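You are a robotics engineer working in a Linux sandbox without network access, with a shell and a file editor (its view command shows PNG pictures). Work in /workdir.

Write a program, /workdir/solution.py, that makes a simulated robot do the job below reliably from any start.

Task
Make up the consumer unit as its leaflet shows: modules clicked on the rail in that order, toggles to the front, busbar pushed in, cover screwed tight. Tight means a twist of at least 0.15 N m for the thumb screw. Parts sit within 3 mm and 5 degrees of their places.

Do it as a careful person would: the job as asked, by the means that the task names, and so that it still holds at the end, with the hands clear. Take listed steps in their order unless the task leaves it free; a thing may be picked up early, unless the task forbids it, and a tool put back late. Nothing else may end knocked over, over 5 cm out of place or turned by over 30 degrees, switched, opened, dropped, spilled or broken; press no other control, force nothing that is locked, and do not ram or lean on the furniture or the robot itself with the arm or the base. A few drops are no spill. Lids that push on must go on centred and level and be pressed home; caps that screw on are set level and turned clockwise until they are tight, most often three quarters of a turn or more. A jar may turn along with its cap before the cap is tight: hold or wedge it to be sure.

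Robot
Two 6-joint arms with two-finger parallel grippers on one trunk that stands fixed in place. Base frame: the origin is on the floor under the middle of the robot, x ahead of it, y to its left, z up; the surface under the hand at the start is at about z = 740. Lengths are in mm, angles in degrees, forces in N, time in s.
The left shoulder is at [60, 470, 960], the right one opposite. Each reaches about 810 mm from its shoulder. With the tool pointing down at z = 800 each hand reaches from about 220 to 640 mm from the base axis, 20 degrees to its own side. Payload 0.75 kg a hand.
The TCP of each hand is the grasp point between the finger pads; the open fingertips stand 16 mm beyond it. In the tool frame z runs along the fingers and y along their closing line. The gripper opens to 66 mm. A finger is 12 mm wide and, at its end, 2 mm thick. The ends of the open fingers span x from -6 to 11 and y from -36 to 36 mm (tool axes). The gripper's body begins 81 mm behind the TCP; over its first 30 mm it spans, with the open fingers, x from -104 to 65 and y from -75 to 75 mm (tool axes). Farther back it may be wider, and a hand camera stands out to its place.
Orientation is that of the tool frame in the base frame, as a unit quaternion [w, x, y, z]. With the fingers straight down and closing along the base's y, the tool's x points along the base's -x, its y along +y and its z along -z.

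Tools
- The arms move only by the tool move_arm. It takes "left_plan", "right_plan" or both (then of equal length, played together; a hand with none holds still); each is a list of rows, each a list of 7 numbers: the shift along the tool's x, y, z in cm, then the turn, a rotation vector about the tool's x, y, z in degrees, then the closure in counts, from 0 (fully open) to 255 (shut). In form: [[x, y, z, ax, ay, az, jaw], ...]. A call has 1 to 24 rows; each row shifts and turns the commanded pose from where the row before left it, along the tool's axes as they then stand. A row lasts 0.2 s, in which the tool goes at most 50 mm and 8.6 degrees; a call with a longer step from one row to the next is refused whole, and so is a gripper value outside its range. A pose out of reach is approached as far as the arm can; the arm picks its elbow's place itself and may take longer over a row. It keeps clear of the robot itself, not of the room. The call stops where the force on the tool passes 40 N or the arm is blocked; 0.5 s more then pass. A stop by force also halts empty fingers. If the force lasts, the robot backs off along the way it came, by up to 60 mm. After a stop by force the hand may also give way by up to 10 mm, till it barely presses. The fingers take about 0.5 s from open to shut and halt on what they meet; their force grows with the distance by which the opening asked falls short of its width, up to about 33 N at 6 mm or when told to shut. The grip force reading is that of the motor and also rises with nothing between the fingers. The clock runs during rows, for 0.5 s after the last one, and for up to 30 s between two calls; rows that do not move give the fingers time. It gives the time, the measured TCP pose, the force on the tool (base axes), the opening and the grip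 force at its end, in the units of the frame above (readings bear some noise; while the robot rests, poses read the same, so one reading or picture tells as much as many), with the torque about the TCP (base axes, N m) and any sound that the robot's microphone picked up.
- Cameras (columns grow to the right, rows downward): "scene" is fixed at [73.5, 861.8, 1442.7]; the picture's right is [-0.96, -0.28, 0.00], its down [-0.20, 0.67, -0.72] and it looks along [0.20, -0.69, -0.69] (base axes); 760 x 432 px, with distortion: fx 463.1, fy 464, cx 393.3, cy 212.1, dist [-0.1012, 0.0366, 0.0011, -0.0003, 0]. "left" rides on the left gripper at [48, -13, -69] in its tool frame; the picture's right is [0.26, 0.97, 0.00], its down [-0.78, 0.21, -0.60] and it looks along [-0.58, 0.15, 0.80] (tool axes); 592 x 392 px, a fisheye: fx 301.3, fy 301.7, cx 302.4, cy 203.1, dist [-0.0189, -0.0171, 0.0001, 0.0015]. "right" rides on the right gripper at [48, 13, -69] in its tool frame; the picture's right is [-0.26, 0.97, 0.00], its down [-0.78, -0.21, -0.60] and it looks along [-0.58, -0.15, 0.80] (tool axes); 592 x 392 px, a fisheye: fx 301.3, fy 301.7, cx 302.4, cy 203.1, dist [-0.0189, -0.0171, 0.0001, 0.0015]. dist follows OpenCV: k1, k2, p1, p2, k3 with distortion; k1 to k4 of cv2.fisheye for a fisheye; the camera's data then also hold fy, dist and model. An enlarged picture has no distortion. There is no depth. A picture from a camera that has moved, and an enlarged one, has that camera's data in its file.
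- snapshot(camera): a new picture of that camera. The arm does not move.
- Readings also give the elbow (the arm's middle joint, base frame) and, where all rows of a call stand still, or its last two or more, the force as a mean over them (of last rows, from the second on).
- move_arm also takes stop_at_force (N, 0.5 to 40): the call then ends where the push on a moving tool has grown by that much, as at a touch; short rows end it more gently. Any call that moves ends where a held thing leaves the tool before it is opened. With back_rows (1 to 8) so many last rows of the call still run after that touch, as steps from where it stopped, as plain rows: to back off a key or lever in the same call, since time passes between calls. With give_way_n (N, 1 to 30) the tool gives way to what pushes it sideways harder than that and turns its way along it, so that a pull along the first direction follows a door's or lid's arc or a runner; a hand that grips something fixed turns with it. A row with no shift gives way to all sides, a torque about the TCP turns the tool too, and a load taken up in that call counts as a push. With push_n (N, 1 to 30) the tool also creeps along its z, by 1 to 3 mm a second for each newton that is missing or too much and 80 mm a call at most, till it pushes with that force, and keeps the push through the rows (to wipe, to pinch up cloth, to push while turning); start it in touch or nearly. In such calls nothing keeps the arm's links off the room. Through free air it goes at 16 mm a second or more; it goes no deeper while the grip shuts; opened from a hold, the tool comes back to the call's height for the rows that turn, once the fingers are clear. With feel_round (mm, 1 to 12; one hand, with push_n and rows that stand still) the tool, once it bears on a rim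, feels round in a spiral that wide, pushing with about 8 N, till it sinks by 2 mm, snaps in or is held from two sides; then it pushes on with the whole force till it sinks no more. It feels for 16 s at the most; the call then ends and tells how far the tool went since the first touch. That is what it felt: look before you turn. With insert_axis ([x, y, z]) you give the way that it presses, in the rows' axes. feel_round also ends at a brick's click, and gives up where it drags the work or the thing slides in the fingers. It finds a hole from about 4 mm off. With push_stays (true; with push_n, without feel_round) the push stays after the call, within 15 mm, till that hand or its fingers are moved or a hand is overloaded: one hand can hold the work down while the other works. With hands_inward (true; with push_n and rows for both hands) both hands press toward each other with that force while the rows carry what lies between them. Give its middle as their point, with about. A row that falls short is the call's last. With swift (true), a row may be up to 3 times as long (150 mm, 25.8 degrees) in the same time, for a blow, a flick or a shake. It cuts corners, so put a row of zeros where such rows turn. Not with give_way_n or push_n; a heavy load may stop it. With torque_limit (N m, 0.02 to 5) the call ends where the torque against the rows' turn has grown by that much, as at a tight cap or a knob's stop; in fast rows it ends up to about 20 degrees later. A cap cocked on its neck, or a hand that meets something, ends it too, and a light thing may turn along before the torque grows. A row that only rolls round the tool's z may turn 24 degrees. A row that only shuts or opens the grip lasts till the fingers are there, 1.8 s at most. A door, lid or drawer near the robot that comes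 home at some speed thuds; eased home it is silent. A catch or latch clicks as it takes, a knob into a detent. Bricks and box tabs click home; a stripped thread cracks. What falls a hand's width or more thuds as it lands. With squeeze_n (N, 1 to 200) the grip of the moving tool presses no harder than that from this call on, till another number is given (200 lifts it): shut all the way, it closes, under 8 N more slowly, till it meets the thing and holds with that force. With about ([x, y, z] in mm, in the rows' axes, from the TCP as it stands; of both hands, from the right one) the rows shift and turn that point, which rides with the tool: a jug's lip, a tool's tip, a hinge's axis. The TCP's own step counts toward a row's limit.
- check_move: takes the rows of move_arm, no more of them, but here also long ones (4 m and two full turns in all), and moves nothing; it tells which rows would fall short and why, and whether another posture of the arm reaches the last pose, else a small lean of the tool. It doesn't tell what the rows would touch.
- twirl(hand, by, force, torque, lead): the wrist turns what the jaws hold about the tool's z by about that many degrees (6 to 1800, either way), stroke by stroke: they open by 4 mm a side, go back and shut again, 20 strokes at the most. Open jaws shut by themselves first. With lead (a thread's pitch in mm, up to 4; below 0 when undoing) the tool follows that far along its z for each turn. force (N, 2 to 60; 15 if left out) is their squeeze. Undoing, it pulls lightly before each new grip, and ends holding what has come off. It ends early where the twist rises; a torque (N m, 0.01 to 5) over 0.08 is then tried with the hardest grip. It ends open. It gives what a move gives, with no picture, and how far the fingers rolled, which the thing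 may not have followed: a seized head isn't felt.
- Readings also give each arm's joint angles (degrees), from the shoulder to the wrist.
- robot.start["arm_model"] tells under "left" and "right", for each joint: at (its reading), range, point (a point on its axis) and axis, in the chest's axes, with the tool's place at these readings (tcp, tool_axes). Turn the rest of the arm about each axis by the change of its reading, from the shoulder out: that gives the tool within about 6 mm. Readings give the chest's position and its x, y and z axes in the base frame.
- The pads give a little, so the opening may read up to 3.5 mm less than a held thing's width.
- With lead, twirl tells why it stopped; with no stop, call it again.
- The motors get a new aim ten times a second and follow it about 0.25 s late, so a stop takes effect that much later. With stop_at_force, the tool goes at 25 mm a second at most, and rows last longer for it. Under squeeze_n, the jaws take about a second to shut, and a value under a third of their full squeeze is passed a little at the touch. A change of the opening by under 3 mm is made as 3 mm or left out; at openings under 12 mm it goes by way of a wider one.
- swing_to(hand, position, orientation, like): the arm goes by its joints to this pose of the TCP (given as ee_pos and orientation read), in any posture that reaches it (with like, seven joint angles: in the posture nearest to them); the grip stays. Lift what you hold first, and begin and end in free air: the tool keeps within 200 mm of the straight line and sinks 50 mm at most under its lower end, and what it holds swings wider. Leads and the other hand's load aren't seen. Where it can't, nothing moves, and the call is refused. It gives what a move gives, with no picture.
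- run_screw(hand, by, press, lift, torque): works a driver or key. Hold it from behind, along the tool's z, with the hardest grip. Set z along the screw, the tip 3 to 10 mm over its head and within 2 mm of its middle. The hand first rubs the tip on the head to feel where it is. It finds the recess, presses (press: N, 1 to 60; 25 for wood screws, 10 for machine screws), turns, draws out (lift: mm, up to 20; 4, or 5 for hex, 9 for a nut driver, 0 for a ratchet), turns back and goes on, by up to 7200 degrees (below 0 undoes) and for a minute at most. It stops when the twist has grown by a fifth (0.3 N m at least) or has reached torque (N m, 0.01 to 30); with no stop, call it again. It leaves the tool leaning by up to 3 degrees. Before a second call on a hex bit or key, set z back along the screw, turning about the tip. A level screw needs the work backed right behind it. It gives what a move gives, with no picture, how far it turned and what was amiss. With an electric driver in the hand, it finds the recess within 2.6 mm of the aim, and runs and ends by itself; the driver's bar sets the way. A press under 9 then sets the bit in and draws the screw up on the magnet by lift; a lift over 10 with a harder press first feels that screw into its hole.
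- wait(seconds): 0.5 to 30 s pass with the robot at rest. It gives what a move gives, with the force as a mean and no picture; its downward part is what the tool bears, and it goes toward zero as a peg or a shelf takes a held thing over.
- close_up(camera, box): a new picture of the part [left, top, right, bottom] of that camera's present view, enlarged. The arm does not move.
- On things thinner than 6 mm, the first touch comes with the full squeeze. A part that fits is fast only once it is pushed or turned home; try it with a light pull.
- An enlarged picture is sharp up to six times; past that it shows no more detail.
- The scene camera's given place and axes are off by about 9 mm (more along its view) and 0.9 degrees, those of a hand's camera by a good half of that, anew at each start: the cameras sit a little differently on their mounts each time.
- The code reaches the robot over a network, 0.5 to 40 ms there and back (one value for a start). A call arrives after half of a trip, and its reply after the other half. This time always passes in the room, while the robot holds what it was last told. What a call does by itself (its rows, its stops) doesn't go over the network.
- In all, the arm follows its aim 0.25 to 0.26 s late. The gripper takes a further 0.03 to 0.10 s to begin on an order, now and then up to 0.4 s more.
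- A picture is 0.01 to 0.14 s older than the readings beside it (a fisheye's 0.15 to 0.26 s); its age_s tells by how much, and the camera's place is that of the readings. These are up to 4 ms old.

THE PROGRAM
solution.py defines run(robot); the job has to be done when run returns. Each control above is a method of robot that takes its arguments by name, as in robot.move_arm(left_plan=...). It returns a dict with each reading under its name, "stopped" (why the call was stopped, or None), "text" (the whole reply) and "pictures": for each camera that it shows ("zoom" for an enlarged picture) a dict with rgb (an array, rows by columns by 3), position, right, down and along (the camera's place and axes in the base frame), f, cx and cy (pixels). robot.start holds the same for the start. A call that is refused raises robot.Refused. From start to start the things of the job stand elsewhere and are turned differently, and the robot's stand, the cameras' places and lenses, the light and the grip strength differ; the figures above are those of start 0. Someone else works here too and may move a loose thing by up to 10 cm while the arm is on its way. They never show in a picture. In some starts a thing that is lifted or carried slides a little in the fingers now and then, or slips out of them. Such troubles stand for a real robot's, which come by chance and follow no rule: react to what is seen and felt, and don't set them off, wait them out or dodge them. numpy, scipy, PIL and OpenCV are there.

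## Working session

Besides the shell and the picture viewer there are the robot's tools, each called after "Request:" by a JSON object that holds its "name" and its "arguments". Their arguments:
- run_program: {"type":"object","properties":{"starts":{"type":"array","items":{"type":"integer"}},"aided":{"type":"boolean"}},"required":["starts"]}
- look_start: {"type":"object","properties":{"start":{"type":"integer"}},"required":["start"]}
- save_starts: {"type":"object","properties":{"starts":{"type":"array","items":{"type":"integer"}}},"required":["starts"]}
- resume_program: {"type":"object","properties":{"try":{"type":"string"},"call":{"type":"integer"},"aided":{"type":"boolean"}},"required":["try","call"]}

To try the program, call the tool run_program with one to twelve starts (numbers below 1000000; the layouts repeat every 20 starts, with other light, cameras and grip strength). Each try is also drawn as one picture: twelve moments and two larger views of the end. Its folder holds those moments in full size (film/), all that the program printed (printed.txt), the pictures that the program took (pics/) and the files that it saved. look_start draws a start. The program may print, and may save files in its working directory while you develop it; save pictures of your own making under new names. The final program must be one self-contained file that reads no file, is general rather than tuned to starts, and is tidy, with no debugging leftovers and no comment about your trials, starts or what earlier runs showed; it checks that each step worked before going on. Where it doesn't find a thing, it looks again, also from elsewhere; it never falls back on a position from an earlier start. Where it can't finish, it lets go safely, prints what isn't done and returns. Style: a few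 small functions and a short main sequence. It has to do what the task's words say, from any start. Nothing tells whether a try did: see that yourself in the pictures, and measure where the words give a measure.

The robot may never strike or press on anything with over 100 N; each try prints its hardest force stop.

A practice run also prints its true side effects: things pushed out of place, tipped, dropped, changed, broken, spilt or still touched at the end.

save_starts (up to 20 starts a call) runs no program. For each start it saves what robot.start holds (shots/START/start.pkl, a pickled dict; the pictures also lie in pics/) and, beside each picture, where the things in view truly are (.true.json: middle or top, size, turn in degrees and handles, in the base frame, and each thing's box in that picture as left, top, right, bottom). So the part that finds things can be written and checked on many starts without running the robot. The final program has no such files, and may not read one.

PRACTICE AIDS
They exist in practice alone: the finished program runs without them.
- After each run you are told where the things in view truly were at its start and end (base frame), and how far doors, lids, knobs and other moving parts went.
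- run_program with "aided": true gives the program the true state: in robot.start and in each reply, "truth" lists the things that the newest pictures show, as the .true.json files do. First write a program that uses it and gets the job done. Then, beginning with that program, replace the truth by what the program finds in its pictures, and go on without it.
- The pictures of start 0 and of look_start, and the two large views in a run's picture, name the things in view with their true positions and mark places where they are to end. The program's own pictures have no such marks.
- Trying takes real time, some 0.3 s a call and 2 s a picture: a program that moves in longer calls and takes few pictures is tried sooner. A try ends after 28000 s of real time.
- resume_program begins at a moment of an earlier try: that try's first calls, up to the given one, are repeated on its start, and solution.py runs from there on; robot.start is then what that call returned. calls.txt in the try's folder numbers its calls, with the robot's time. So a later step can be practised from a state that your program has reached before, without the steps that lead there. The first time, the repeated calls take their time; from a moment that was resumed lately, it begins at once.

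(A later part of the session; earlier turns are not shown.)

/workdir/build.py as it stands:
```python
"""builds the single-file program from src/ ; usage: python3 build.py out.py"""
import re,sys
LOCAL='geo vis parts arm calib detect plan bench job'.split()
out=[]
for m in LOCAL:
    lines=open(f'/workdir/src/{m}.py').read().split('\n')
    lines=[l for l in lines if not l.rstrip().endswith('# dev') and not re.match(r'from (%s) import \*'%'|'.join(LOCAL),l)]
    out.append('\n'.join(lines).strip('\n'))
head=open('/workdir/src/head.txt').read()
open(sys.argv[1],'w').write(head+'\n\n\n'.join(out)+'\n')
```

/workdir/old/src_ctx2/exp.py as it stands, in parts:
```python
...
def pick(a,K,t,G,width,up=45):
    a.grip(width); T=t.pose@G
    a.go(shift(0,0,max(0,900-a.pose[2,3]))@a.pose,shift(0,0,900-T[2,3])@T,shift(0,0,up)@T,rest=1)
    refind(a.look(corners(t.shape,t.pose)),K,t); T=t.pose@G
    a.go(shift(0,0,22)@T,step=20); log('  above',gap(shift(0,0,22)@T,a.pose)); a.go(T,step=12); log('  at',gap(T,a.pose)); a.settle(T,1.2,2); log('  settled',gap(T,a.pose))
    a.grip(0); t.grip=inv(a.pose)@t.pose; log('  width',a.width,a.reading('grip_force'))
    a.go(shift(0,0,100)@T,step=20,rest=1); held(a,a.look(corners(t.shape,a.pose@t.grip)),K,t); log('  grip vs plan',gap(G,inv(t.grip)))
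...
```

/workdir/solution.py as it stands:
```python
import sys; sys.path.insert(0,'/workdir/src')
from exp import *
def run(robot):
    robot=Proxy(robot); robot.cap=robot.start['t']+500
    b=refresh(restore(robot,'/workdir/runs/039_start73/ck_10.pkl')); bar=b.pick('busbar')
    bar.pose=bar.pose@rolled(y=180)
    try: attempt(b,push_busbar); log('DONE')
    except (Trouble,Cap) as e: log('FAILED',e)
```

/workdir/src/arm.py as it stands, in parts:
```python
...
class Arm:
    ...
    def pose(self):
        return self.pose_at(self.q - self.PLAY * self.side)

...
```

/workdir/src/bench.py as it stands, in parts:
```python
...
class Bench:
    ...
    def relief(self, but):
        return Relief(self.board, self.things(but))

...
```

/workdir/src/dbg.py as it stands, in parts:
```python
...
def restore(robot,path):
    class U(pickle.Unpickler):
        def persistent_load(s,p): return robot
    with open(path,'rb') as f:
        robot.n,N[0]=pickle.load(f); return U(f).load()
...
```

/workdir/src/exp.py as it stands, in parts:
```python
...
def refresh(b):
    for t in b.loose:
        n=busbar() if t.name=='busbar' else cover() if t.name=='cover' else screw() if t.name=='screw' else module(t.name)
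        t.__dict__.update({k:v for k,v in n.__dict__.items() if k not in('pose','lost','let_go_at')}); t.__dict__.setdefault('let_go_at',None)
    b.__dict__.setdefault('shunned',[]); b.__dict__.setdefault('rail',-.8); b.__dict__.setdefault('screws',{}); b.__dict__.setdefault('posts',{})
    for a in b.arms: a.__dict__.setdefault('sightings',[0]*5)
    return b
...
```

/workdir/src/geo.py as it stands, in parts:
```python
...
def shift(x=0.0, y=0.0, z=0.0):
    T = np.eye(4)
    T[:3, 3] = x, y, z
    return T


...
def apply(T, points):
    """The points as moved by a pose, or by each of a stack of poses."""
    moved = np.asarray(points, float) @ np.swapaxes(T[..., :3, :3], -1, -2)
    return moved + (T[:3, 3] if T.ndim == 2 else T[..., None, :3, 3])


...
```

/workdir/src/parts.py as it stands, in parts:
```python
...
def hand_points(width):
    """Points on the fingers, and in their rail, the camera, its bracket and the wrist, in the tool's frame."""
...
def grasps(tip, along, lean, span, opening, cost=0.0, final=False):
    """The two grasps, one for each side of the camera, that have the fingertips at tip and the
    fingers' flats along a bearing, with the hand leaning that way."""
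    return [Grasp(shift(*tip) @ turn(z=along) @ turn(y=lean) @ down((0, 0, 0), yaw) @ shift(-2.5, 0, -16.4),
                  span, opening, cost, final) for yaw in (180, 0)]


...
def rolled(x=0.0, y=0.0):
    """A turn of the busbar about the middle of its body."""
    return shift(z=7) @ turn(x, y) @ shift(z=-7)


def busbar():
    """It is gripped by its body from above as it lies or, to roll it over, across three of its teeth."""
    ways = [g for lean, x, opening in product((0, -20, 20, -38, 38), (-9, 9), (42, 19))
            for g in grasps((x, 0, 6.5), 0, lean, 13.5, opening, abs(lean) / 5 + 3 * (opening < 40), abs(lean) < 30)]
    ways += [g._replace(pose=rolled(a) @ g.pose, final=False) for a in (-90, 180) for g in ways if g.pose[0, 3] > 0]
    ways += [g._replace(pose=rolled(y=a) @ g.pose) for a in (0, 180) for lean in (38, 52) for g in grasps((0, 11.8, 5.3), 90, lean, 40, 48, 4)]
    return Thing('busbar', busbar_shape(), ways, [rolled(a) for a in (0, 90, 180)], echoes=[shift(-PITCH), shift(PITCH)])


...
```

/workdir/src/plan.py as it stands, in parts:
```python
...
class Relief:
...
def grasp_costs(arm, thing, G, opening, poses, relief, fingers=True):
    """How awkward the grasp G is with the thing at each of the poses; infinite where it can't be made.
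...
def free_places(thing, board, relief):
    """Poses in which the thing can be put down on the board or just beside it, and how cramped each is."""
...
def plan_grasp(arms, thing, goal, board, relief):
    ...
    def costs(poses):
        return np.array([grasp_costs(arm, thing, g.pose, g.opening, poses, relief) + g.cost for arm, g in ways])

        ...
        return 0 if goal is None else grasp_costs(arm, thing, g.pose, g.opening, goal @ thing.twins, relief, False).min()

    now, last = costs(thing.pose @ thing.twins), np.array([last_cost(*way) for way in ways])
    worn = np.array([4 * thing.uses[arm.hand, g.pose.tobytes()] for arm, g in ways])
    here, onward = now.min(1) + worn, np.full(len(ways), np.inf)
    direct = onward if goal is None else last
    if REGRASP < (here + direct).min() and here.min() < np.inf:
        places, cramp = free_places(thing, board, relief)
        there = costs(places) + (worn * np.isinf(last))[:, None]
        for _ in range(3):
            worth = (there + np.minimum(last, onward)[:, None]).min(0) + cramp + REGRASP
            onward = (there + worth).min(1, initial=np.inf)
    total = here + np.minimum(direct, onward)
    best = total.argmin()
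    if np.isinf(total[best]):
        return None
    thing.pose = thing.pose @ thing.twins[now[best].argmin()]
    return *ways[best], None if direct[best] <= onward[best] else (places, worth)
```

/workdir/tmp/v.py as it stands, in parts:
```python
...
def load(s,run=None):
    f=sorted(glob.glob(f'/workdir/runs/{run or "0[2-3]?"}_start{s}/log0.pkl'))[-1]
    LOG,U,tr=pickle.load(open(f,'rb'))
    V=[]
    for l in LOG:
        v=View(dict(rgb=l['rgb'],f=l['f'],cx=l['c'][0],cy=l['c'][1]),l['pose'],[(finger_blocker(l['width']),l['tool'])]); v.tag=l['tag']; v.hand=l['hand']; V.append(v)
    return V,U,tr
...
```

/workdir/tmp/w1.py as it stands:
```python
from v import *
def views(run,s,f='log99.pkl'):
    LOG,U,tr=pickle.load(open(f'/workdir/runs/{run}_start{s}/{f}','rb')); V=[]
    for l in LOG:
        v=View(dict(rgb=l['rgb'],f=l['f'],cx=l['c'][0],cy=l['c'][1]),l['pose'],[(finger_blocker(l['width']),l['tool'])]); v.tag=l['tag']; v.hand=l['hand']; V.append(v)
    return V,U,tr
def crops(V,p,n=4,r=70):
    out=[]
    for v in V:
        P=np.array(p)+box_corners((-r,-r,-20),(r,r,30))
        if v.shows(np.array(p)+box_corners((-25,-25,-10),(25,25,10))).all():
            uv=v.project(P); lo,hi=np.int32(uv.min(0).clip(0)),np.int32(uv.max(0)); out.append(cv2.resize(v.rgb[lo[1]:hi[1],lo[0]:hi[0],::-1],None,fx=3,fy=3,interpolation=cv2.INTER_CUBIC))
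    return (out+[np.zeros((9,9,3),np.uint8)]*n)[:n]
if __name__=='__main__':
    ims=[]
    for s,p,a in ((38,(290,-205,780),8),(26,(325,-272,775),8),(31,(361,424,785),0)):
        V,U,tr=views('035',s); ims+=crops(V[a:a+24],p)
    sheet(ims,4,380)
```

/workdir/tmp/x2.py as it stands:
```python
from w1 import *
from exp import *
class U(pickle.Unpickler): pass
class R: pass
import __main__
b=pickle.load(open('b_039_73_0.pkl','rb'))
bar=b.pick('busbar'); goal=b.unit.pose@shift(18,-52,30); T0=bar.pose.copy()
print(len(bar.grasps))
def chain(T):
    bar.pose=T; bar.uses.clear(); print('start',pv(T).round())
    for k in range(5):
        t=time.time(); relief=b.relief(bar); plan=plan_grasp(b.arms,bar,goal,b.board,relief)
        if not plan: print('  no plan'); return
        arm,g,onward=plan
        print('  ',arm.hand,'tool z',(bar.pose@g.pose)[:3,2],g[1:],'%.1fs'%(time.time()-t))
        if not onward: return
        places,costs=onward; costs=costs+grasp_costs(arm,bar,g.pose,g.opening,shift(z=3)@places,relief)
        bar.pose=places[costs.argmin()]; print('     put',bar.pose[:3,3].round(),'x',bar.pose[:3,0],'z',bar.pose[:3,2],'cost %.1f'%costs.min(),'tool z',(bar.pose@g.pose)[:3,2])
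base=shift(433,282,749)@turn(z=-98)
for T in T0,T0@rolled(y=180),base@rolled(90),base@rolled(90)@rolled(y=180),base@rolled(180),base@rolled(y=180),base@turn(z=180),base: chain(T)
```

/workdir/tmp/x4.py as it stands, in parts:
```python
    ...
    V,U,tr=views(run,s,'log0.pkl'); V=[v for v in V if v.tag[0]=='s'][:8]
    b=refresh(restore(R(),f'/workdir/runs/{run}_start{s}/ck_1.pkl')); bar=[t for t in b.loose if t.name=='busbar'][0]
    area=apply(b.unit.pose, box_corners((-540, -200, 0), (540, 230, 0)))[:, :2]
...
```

```bash
cd /workdir/src; python3 - <<'E'
def sub(f,a,b,n=1):
    s=open(f).read(); assert s.count(a)==n,(f,a,s.count(a)); open(f,'w').write(s.replace(a,b))
sub('parts.py',"""    ways += [g._replace(pose=rolled(y=a) @ g.pose) for a in (0, 180) for lean in (38, 52) for g in grasps((0, 11.8, 5.3), 90, lean, 40, 48, 4)]
""","""    ways += [g._replace(pose=rolled(y=a) @ g.pose) for a in (0, 180) for lean, y, z in ((38, 11.8, 5.8), (52, 11, 6.7))
             for g in grasps((0, y, z), 90, lean, 40, 48, 4)]
""")
sub('plan.py',"""        there = costs(places) + (worn * np.isinf(last))[:, None]
""","""        there = costs(shift(z=-0.7) @ places) + (worn * np.isinf(last))[:, None]
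""")
E
cd ../tmp/a; python3 ../x2.py | cut -c1-150 | sed -n 10,40p; ls ..; 
```

```text
     put [336.  68. 757.] x [-0.03 -1.   -0.  ] z [-1.    0.03 -0.  ] cost 47.7 tool z [ 0.  0. -1.]
   right tool z [ 0.79 -0.02 -0.62] (40, 48, 4, False) 1.2s
     put [472.  24. 750.] x [0.03 1.   0.  ] z [-0. -0.  1.] cost 19.1 tool z [ 0.62 -0.02 -0.79]
   left tool z [-0.01 -0.34 -0.94] (13.5, 19, 7.0, True) 0.1s
start [440. 281. 756. -13. -89. -98.]
   left tool z [-0. -0. -1.] (13.5, 19, 3.0, False) 1.2s
     put [336.  68. 757.] x [-0.03 -1.   -0.  ] z [-1.    0.03 -0.  ] cost 47.7 tool z [ 0.  0. -1.]
   right tool z [ 0.79 -0.02 -0.62] (40, 48, 4, False) 1.3s
     put [472.  24. 750.] x [0.03 1.   0.  ] z [-0. -0.  1.] cost 19.1 tool z [ 0.62 -0.02 -0.79]
   left tool z [-0.01 -0.34 -0.94] (13.5, 19, 7.0, True) 0.1s
start [426. 283. 756.  13.  89.  82.]
   left tool z [-0.  0. -1.] (13.5, 19, 3.0, False) 1.5s
     put [336.  68. 757.] x [-0.03 -1.   -0.  ] z [-1.    0.03 -0.  ] cost 47.7 tool z [ 0.  0. -1.]
   right tool z [ 0.79 -0.02 -0.62] (40, 48, 4, False) 1.6s
     put [472.  24. 750.] x [0.03 1.   0.  ] z [-0. -0.  1.] cost 19.1 tool z [ 0.62 -0.02 -0.79]
   left tool z [-0.01 -0.34 -0.94] (13.5, 19, 7.0, True) 0.1s
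start [ 433.  282.  763.  -25. -178.  -98.]
  no plan
start [ 433.  282.  763.  -25. -178.   82.]
  no plan
start [433. 282. 749.   0.   0.  82.]
   left tool z [ 0.  0. -1.] (13.5, 42, 0.0, True) 0.1s
start [433. 282. 749.   0.   0. -98.]
   left tool z [ 0.  0. -1.] (13.5, 42, 0.0, True) 0.1s
a
a.png
an1.py
an2.py
an3.py
b
b.png
b3.py
b4.py
b5.py
bars.pkl
bb.py
bb2.py
built.py
c1.py
c2.py
cal_20.pkl
cal_36.pkl
clk.py
cov.py
d.py
d1.py
d10.py
d11.py
d12.py
d2.py
d3.py
d4.py
d5.py
d6.py
d7.py
d8.py
d9.py
dev.log
fing.py
fing2.py
fing3.py
h1.py
h2.py
h3.py
holes.pkl
k1.py
k2.py
k3.py
k4.py
k5.py
k6.py
kin.pkl
kin.py
kin0.pkl
kin2.pkl
kin8.pkl
l.txt
m.jpg
m.png
m0.png
m1.png
m1.py
mod.py
mount.pkl
o1.txt
o2.txt
p.py
p2.py
p3.py
pl.py
s1.py
scr.py
smoke.py
t.py
t5.py
t6.py
tr.py
tw.py
unit.py
unitpar.pkl
v.jpg
v.py
vis_new.py
w1.py
x1.py
x2.py
x3.py
x4.py
x5.py
```

```bash
cd /workdir/tmp/a; cat > ../x6.py <<'E'
from w1 import *
from exp import *
class R: pass
b=pickle.load(open('b_039_73_0.pkl','rb'))
bar=b.pick('busbar'); bar.grasps=busbar().grasps; relief=b.relief(bar)
places,cramp=free_places(bar,b.board,relief)
print(b.board.pose[2,3],np.unique(places[:,2,3].round(1)))
for dz in 0,-.7:
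  for arm in b.arms:
    for g in bar.grasps[-8:]:
        c=grasp_costs(arm,bar,g.pose,g.opening,shift(z=dz)@places,relief)
        print(dz,arm.hand,g.pose[:3,2].round(2),g.pose[:3,0].round(2),[(int(np.isfinite(c[m]).sum()),c[m].min().round(1)) for m in (places[:,2,2]>.9,abs(places[:,2,2])<.1,places[:,2,2]<-.9)],'low',apply(g.pose,hand_points(48))[:,2].min().round(1))
E
python3 ../x6.py | sed 's/np.float64//g'
```

```text
748.9964105989831 [740.  747.  749.7 754.  756.7 763.7]
0 left [-0.   -0.62 -0.79] [ 0.    0.79 -0.62] [(41, (0.1)), (0, (inf)), (0, (inf))] low 2.7
0 left [-0.   -0.62 -0.79] [-0.   -0.79  0.62] [(24, (0.1)), (15, (0.3)), (0, (inf))] low 2.7
0 left [-0.   -0.79 -0.62] [ 0.    0.62 -0.79] [(0, (inf)), (51, (0.1)), (0, (inf))] low 2.8
0 left [-0.   -0.79 -0.62] [-0.   -0.62  0.79] [(0, (inf)), (85, (0.1)), (0, (inf))] low -4.3
0 left [-0.   -0.62  0.79] [-0.    0.79  0.62] [(0, (inf)), (0, (inf)), (41, (0.1))] low -218.8
0 left [-0.   -0.62  0.79] [ 0.   -0.79 -0.62] [(0, (inf)), (15, (0.3)), (24, (0.1))] low -215.7
0 left [-0.   -0.79  0.62] [-0.    0.62  0.79] [(0, (inf)), (51, (0.1)), (0, (inf))] low -187.0
0 left [-0.   -0.79  0.62] [ 0.   -0.62 -0.79] [(0, (inf)), (85, (0.1)), (0, (inf))] low -178.5
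0 right [-0.   -0.62 -0.79] [ 0.    0.79 -0.62] [(482, (0.3)), (2, (20.5)), (0, (inf))] low 2.7
0 right [-0.   -0.62 -0.79] [-0.   -0.79  0.62] [(427, (0.0)), (309, (0.3)), (0, (inf))] low 2.7
0 right [-0.   -0.79 -0.62] [ 0.    0.62 -0.79] [(2, (20.8)), (516, (0.0)), (0, (inf))] low 2.8
0 right [-0.   -0.79 -0.62] [-0.   -0.62  0.79] [(0, (inf)), (568, (0.2)), (0, (inf))] low -4.3
0 right [-0.   -0.62  0.79] [-0.    0.79  0.62] [(0, (inf)), (2, (20.5)), (482, (0.3))] low -218.8
0 right [-0.   -0.62  0.79] [ 0.   -0.79 -0.62] [(0, (inf)), (309, (0.3)), (427, (0.0))] low -215.7
0 right [-0.   -0.79  0.62] [-0.    0.62  0.79] [(0, (inf)), (516, (0.0)), (2, (20.8))] low -187.0
0 right [-0.   -0.79  0.62] [ 0.   -0.62 -0.79] [(0, (inf)), (567, (0.2)), (0, (inf))] low -178.5
-0.7 left [-0.   -0.62 -0.79] [ 0.    0.79 -0.62] [(40, (0.1)), (0, (inf)), (0, (inf))] low 2.7
-0.7 left [-0.   -0.62 -0.79] [-0.   -0.79  0.62] [(24, (0.1)), (15, (0.3)), (0, (inf))] low 2.7
-0.7 left [-0.   -0.79 -0.62] [ 0.    0.62 -0.79] [(0, (inf)), (51, (0.1)), (0, (inf))] low 2.8
-0.7 left [-0.   -0.79 -0.62] [-0.   -0.62  0.79] [(0, (inf)), (85, (0.1)), (0, (inf))] low -4.3
-0.7 left [-0.   -0.62  0.79] [-0.    0.79  0.62] [(0, (inf)), (0, (inf)), (40, (0.1))] low -218.8
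-0.7 left [-0.   -0.62  0.79] [ 0.   -0.79 -0.62] [(0, (inf)), (15, (0.3)), (24, (0.1))] low -215.7
-0.7 left [-0.   -0.79  0.62] [-0.    0.62  0.79] [(0, (inf)), (51, (0.1)), (0, (inf))] low -187.0
-0.7 left [-0.   -0.79  0.62] [ 0.   -0.62 -0.79] [(0, (inf)), (85, (0.1)), (0, (inf))] low -178.5
-0.7 right [-0.   -0.62 -0.79] [ 0.    0.79 -0.62] [(480, (0.3)), (2, (20.5)), (0, (inf))] low 2.7
-0.7 right [-0.   -0.62 -0.79] [-0.   -0.79  0.62] [(427, (0.0)), (308, (0.3)), (0, (inf))] low 2.7
-0.7 right [-0.   -0.79 -0.62] [ 0.    0.62 -0.79] [(2, (20.8)), (516, (0.0)), (0, (inf))] low 2.8
-0.7 right [-0.   -0.79 -0.62] [-0.   -0.62  0.79] [(0, (inf)), (566, (0.2)), (0, (inf))] low -4.3
-0.7 right [-0.   -0.62  0.79] [-0.    0.79  0.62] [(0, (inf)), (2, (20.5)), (480, (0.3))] low -218.8
-0.7 right [-0.   -0.62  0.79] [ 0.   -0.79 -0.62] [(0, (inf)), (308, (0.3)), (427, (0.0))] low -215.7
-0.7 right [-0.   -0.79  0.62] [-0.    0.62  0.79] [(0, (inf)), (515, (0.0)), (2, (20.8))] low -187.0
-0.7 right [-0.   -0.79  0.62] [ 0.   -0.62 -0.79] [(0, (inf)), (566, (0.2)), (0, (inf))] low -178.5
```

```bash
cd /workdir/tmp/a; sed -i "s/^b=pickle.load(open('b_039_73_0.pkl','rb'))/b=refresh(pickle.load(open('b_039_73_0.pkl','rb')))/" ../x2.py; python3 ../x2.py | cut -c1-150 | sed -n 19,42p; cat > ../x7.py <<'E'
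# plans for all things of all kept surveys, with and without the lowered places
from w1 import *
from exp import *
import plan as PL,glob
class R: pass
src=open('/workdir/src/plan.py').read(); old={}; exec(src.replace('shift(z=-0.7) @ places','places'),old)
for d in sorted(glob.glob('/workdir/runs/039_start*')+glob.glob('/workdir/runs/038_start*')):
    b=refresh(restore(R(),d+'/ck_1.pkl')); out=[]
    for t in b.loose:
        if t.pose is None or (t.pose[2,2]>.98 and t.name not in('cover',)): continue
        goal=b.unit.pose@{'screw':shift(85,-72,57),'cover':shift(z=WALL_TOP),'busbar':shift(18,-52,30),'red':shift(-81,15,14)}.get(t.name,shift(-45,15,14))
        relief=b.relief(t); r=[]
        for f in old['plan_grasp'],PL.plan_grasp:
            p=f(b.arms,t,goal,b.board,relief); r.append(None if p is None else (p[0].hand,[g is p[1] for g in t.grasps].index(True),p[2] and round(float((p[2][1]+grasp_costs(p[0],t,p[1].pose,p[1].opening,shift(z=3)@p[2][0],relief)).min()),1)))
        out.append((t.name,r[0],'same' if r[0]==r[1] else r[1]))
    print(d[-11:],out,flush=True)
E
python3 ../x7.py
```

```text
   left tool z [ 0.  0. -1.] (13.5, 42, 0.0, True) 0.1s
start [426. 283. 756.  13.  89.  82.]
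   left tool z [-0.  0. -1.] (13.5, 19, 3.0, False) 1.4s
     put [333. -32. 757.] x [-0.03 -1.   -0.  ] z [-1.    0.03 -0.  ] cost 37.1 tool z [ 0.  0. -1.]
   left tool z [ 0.79 -0.02 -0.62] (40, 48, 4, False) 1.6s
     put [473.  44. 750.] x [0.03 1.   0.  ] z [-0. -0.  1.] cost 15.1 tool z [ 0.62 -0.02 -0.79]
   left tool z [ 0.  0. -1.] (13.5, 42, 0.0, True) 0.1s
start [ 433.  282.  763.  -25. -178.  -98.]
   left tool z [-0.05 -0.34 -0.94] (13.5, 19, 7.0, False) 1.4s
     put [472.   4. 764.] x [-0.03 -1.   -0.  ] z [ 0.  0. -1.] cost 63.8 tool z [-0.01 -0.34 -0.94]
   right tool z [ 0.62 -0.02 -0.79] (40, 48, 4, False) 1.4s
     put [ 384. -220.  747.] x [-0.88 -0.47 -0.  ] z [-0.47  0.88  0.  ] cost 41.9 tool z [-0.37  0.69 -0.62]
   right tool z [ 0.37 -0.69 -0.62] (40, 48, 4, False) 1.5s
     put [472.  24. 750.] x [0.03 1.   0.  ] z [-0. -0.  1.] cost 19.1 tool z [ 0.62 -0.02 -0.79]
   left tool z [-0.01 -0.34 -0.94] (13.5, 19, 7.0, True) 0.1s
start [ 433.  282.  763.  -25. -178.   82.]
   left tool z [ 0.05  0.34 -0.94] (13.5, 19, 7.0, False) 1.5s
     put [472.  24. 764.] x [-0.03 -1.   -0.  ] z [ 0.  0. -1.] cost 64.0 tool z [-0.01 -0.34 -0.94]
   right tool z [ 0.62 -0.02 -0.79] (40, 48, 4, False) 1.5s
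     put [ 384. -220.  747.] x [-0.88 -0.47 -0.  ] z [-0.47  0.88  0.  ] cost 41.9 tool z [-0.37  0.69 -0.62]
   right tool z [ 0.37 -0.69 -0.62] (40, 48, 4, False) 1.5s
     put [472.  24. 750.] x [0.03 1.   0.  ] z [-0. -0.  1.] cost 19.1 tool z [ 0.62 -0.02 -0.79]
   left tool z [-0.01 -0.34 -0.94] (13.5, 19, 7.0, True) 0.1s
start [433. 282. 749.   0.   0.  82.]
038_start20 [('cover', ('left', 0, None), 'same'), ('screw', ('left', 21, 13.5), 'same')]
038_start24 [('cover', ('left', 0, None), 'same')]
038_start25 [('cover', ('left', 0, None), 'same')]
038_start28 [('cover', ('left', 5, None), 'same')]
038_start32 [('cover', ('left', 0, None), 'same')]
038_start35 [('cover', ('left', 0, None), 'same')]
038_start36 [('cover', ('left', 0, None), 'same')]
038_start37 [('cover', ('left', 0, None), 'same')]
038_start39 [('cover', ('left', 0, None), 'same')]
038_start47 [('cover', ('left', 0, None), 'same'), ('black', ('right', 21, 41.6), 'same')]
038_start49 [('cover', ('left', 5, None), 'same'), ('red', ('right', 13, 24.2), 'same')]
038_start53 [('cover', ('left', 4, None), 'same'), ('red', ('right', 16, 29.3), 'same')]
039_start40 [('cover', ('left', 0, None), 'same'), ('screw', ('left', 21, 13.5), 'same')]
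039_start41 [('cover', ('left', 0, None), 'same'), ('black', None, 'same')]
039_start43 [('cover', ('left', 5, None), 'same')]
039_start44 [('cover', ('left', 0, None), 'same')]
039_start46 [('cover', ('left', 0, None), 'same'), ('red', None, 'same')]
039_start50 [('cover', ('left', 0, None), 'same'), ('black', None, 'same')]
039_start51 [('cover', ('left', 0, None), 'same')]
039_start54 [('cover', ('left', 0, None), 'same'), ('screw', ('left', 21, 13.5), 'same')]
039_start55 [('cover', ('left', 0, None), 'same')]
039_start58 [('cover', ('left', 0, None), 'same')]
039_start69 [('cover', ('left', 5, None), 'same'), ('red', None, 'same')]
039_start73 [('cover', ('left', 4, None), 'same'), ('red', ('right', 13, 24.2), 'same')]
```

```bash
cd /workdir; cp -r src old/src_042; python3 build.py solution.py; wc solution.py; python3 -m pyflakes solution.py 2>&1 | head; grep -n -E "dbg|# dev|truth|open\(|start[0-9]" solution.py; awk 'length>130{print FILENAME":"NR": "length}' solution.py | wc -l;  awk 'length>140{print NR": "$0}' solution.py; python3 - <<'E'
import ast,re
s=open('/workdir/solution.py').read(); t=ast.parse(s)
names=[n.name for n in ast.walk(t) if isinstance(n,(ast.FunctionDef,ast.ClassDef))]
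for n in set(names):
    if len(re.findall(r'\b'+n+r'\b',s))<2: print('unused',n)
for n in t.body:
    if isinstance(n,ast.Assign):
        for x in ast.walk(n.targets[0]):
            if isinstance(x,ast.Name) and len(re.findall(r'\b'+x.id+r'\b',s))<2: print('unused',x.id)
import builtins
g={}; exec(s,g)
import symtable
def walk(tab):
    for sym in tab.get_symbols():
        if sym.is_global() and sym.is_referenced() and sym.get_name() not in g and not hasattr(builtins,sym.get_name()): print('undefined',sym.get_name(),tab.get_name())
        if tab.get_type()=='function' and sym.is_local() and not sym.is_referenced() and not sym.is_parameter() and sym.get_name()!='_' and not any(sym.get_name() in c.get_identifiers() for c in tab.get_children()): print('unused local',sym.get_name(),tab.get_name())
    for c in tab.get_children(): walk(c)
walk(symtable.symtable(s,'s','exec'))
E
cd tmp/a; python3 ../smoke.py 034:9 | tail -2
```

```text
 1806 12053 90143 solution.py
python3.13: No module named pyflakes
7
694:                     then[0, 3] += np.clip(STAND_X + 15 - apply(then @ self.grasp, self.load.corners)[:, 0].min(), 0, 250 * share * (1 - share))
1284:         holes = np.r_[apply(self.board.pose, [(75, 115, 0), (128, 115, 0)]), apply(self.unit.pose, [(-POST_X, POST_Y, 0), (POST_X, POST_Y, 0)])]
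undefined x top
undefined y top
unused local up hand_points
unused local slopes attitudes
unused local lifts attitudes
unused local points raised
unused local inward raised
unused local q varied_outlooks
unused local last_cost plan_grasp
unused local score accept
unused local sights find_board
Trouble: the screw did not get tight.
034:9 sim 1322.4999999999982 real 25.119356870651245
```

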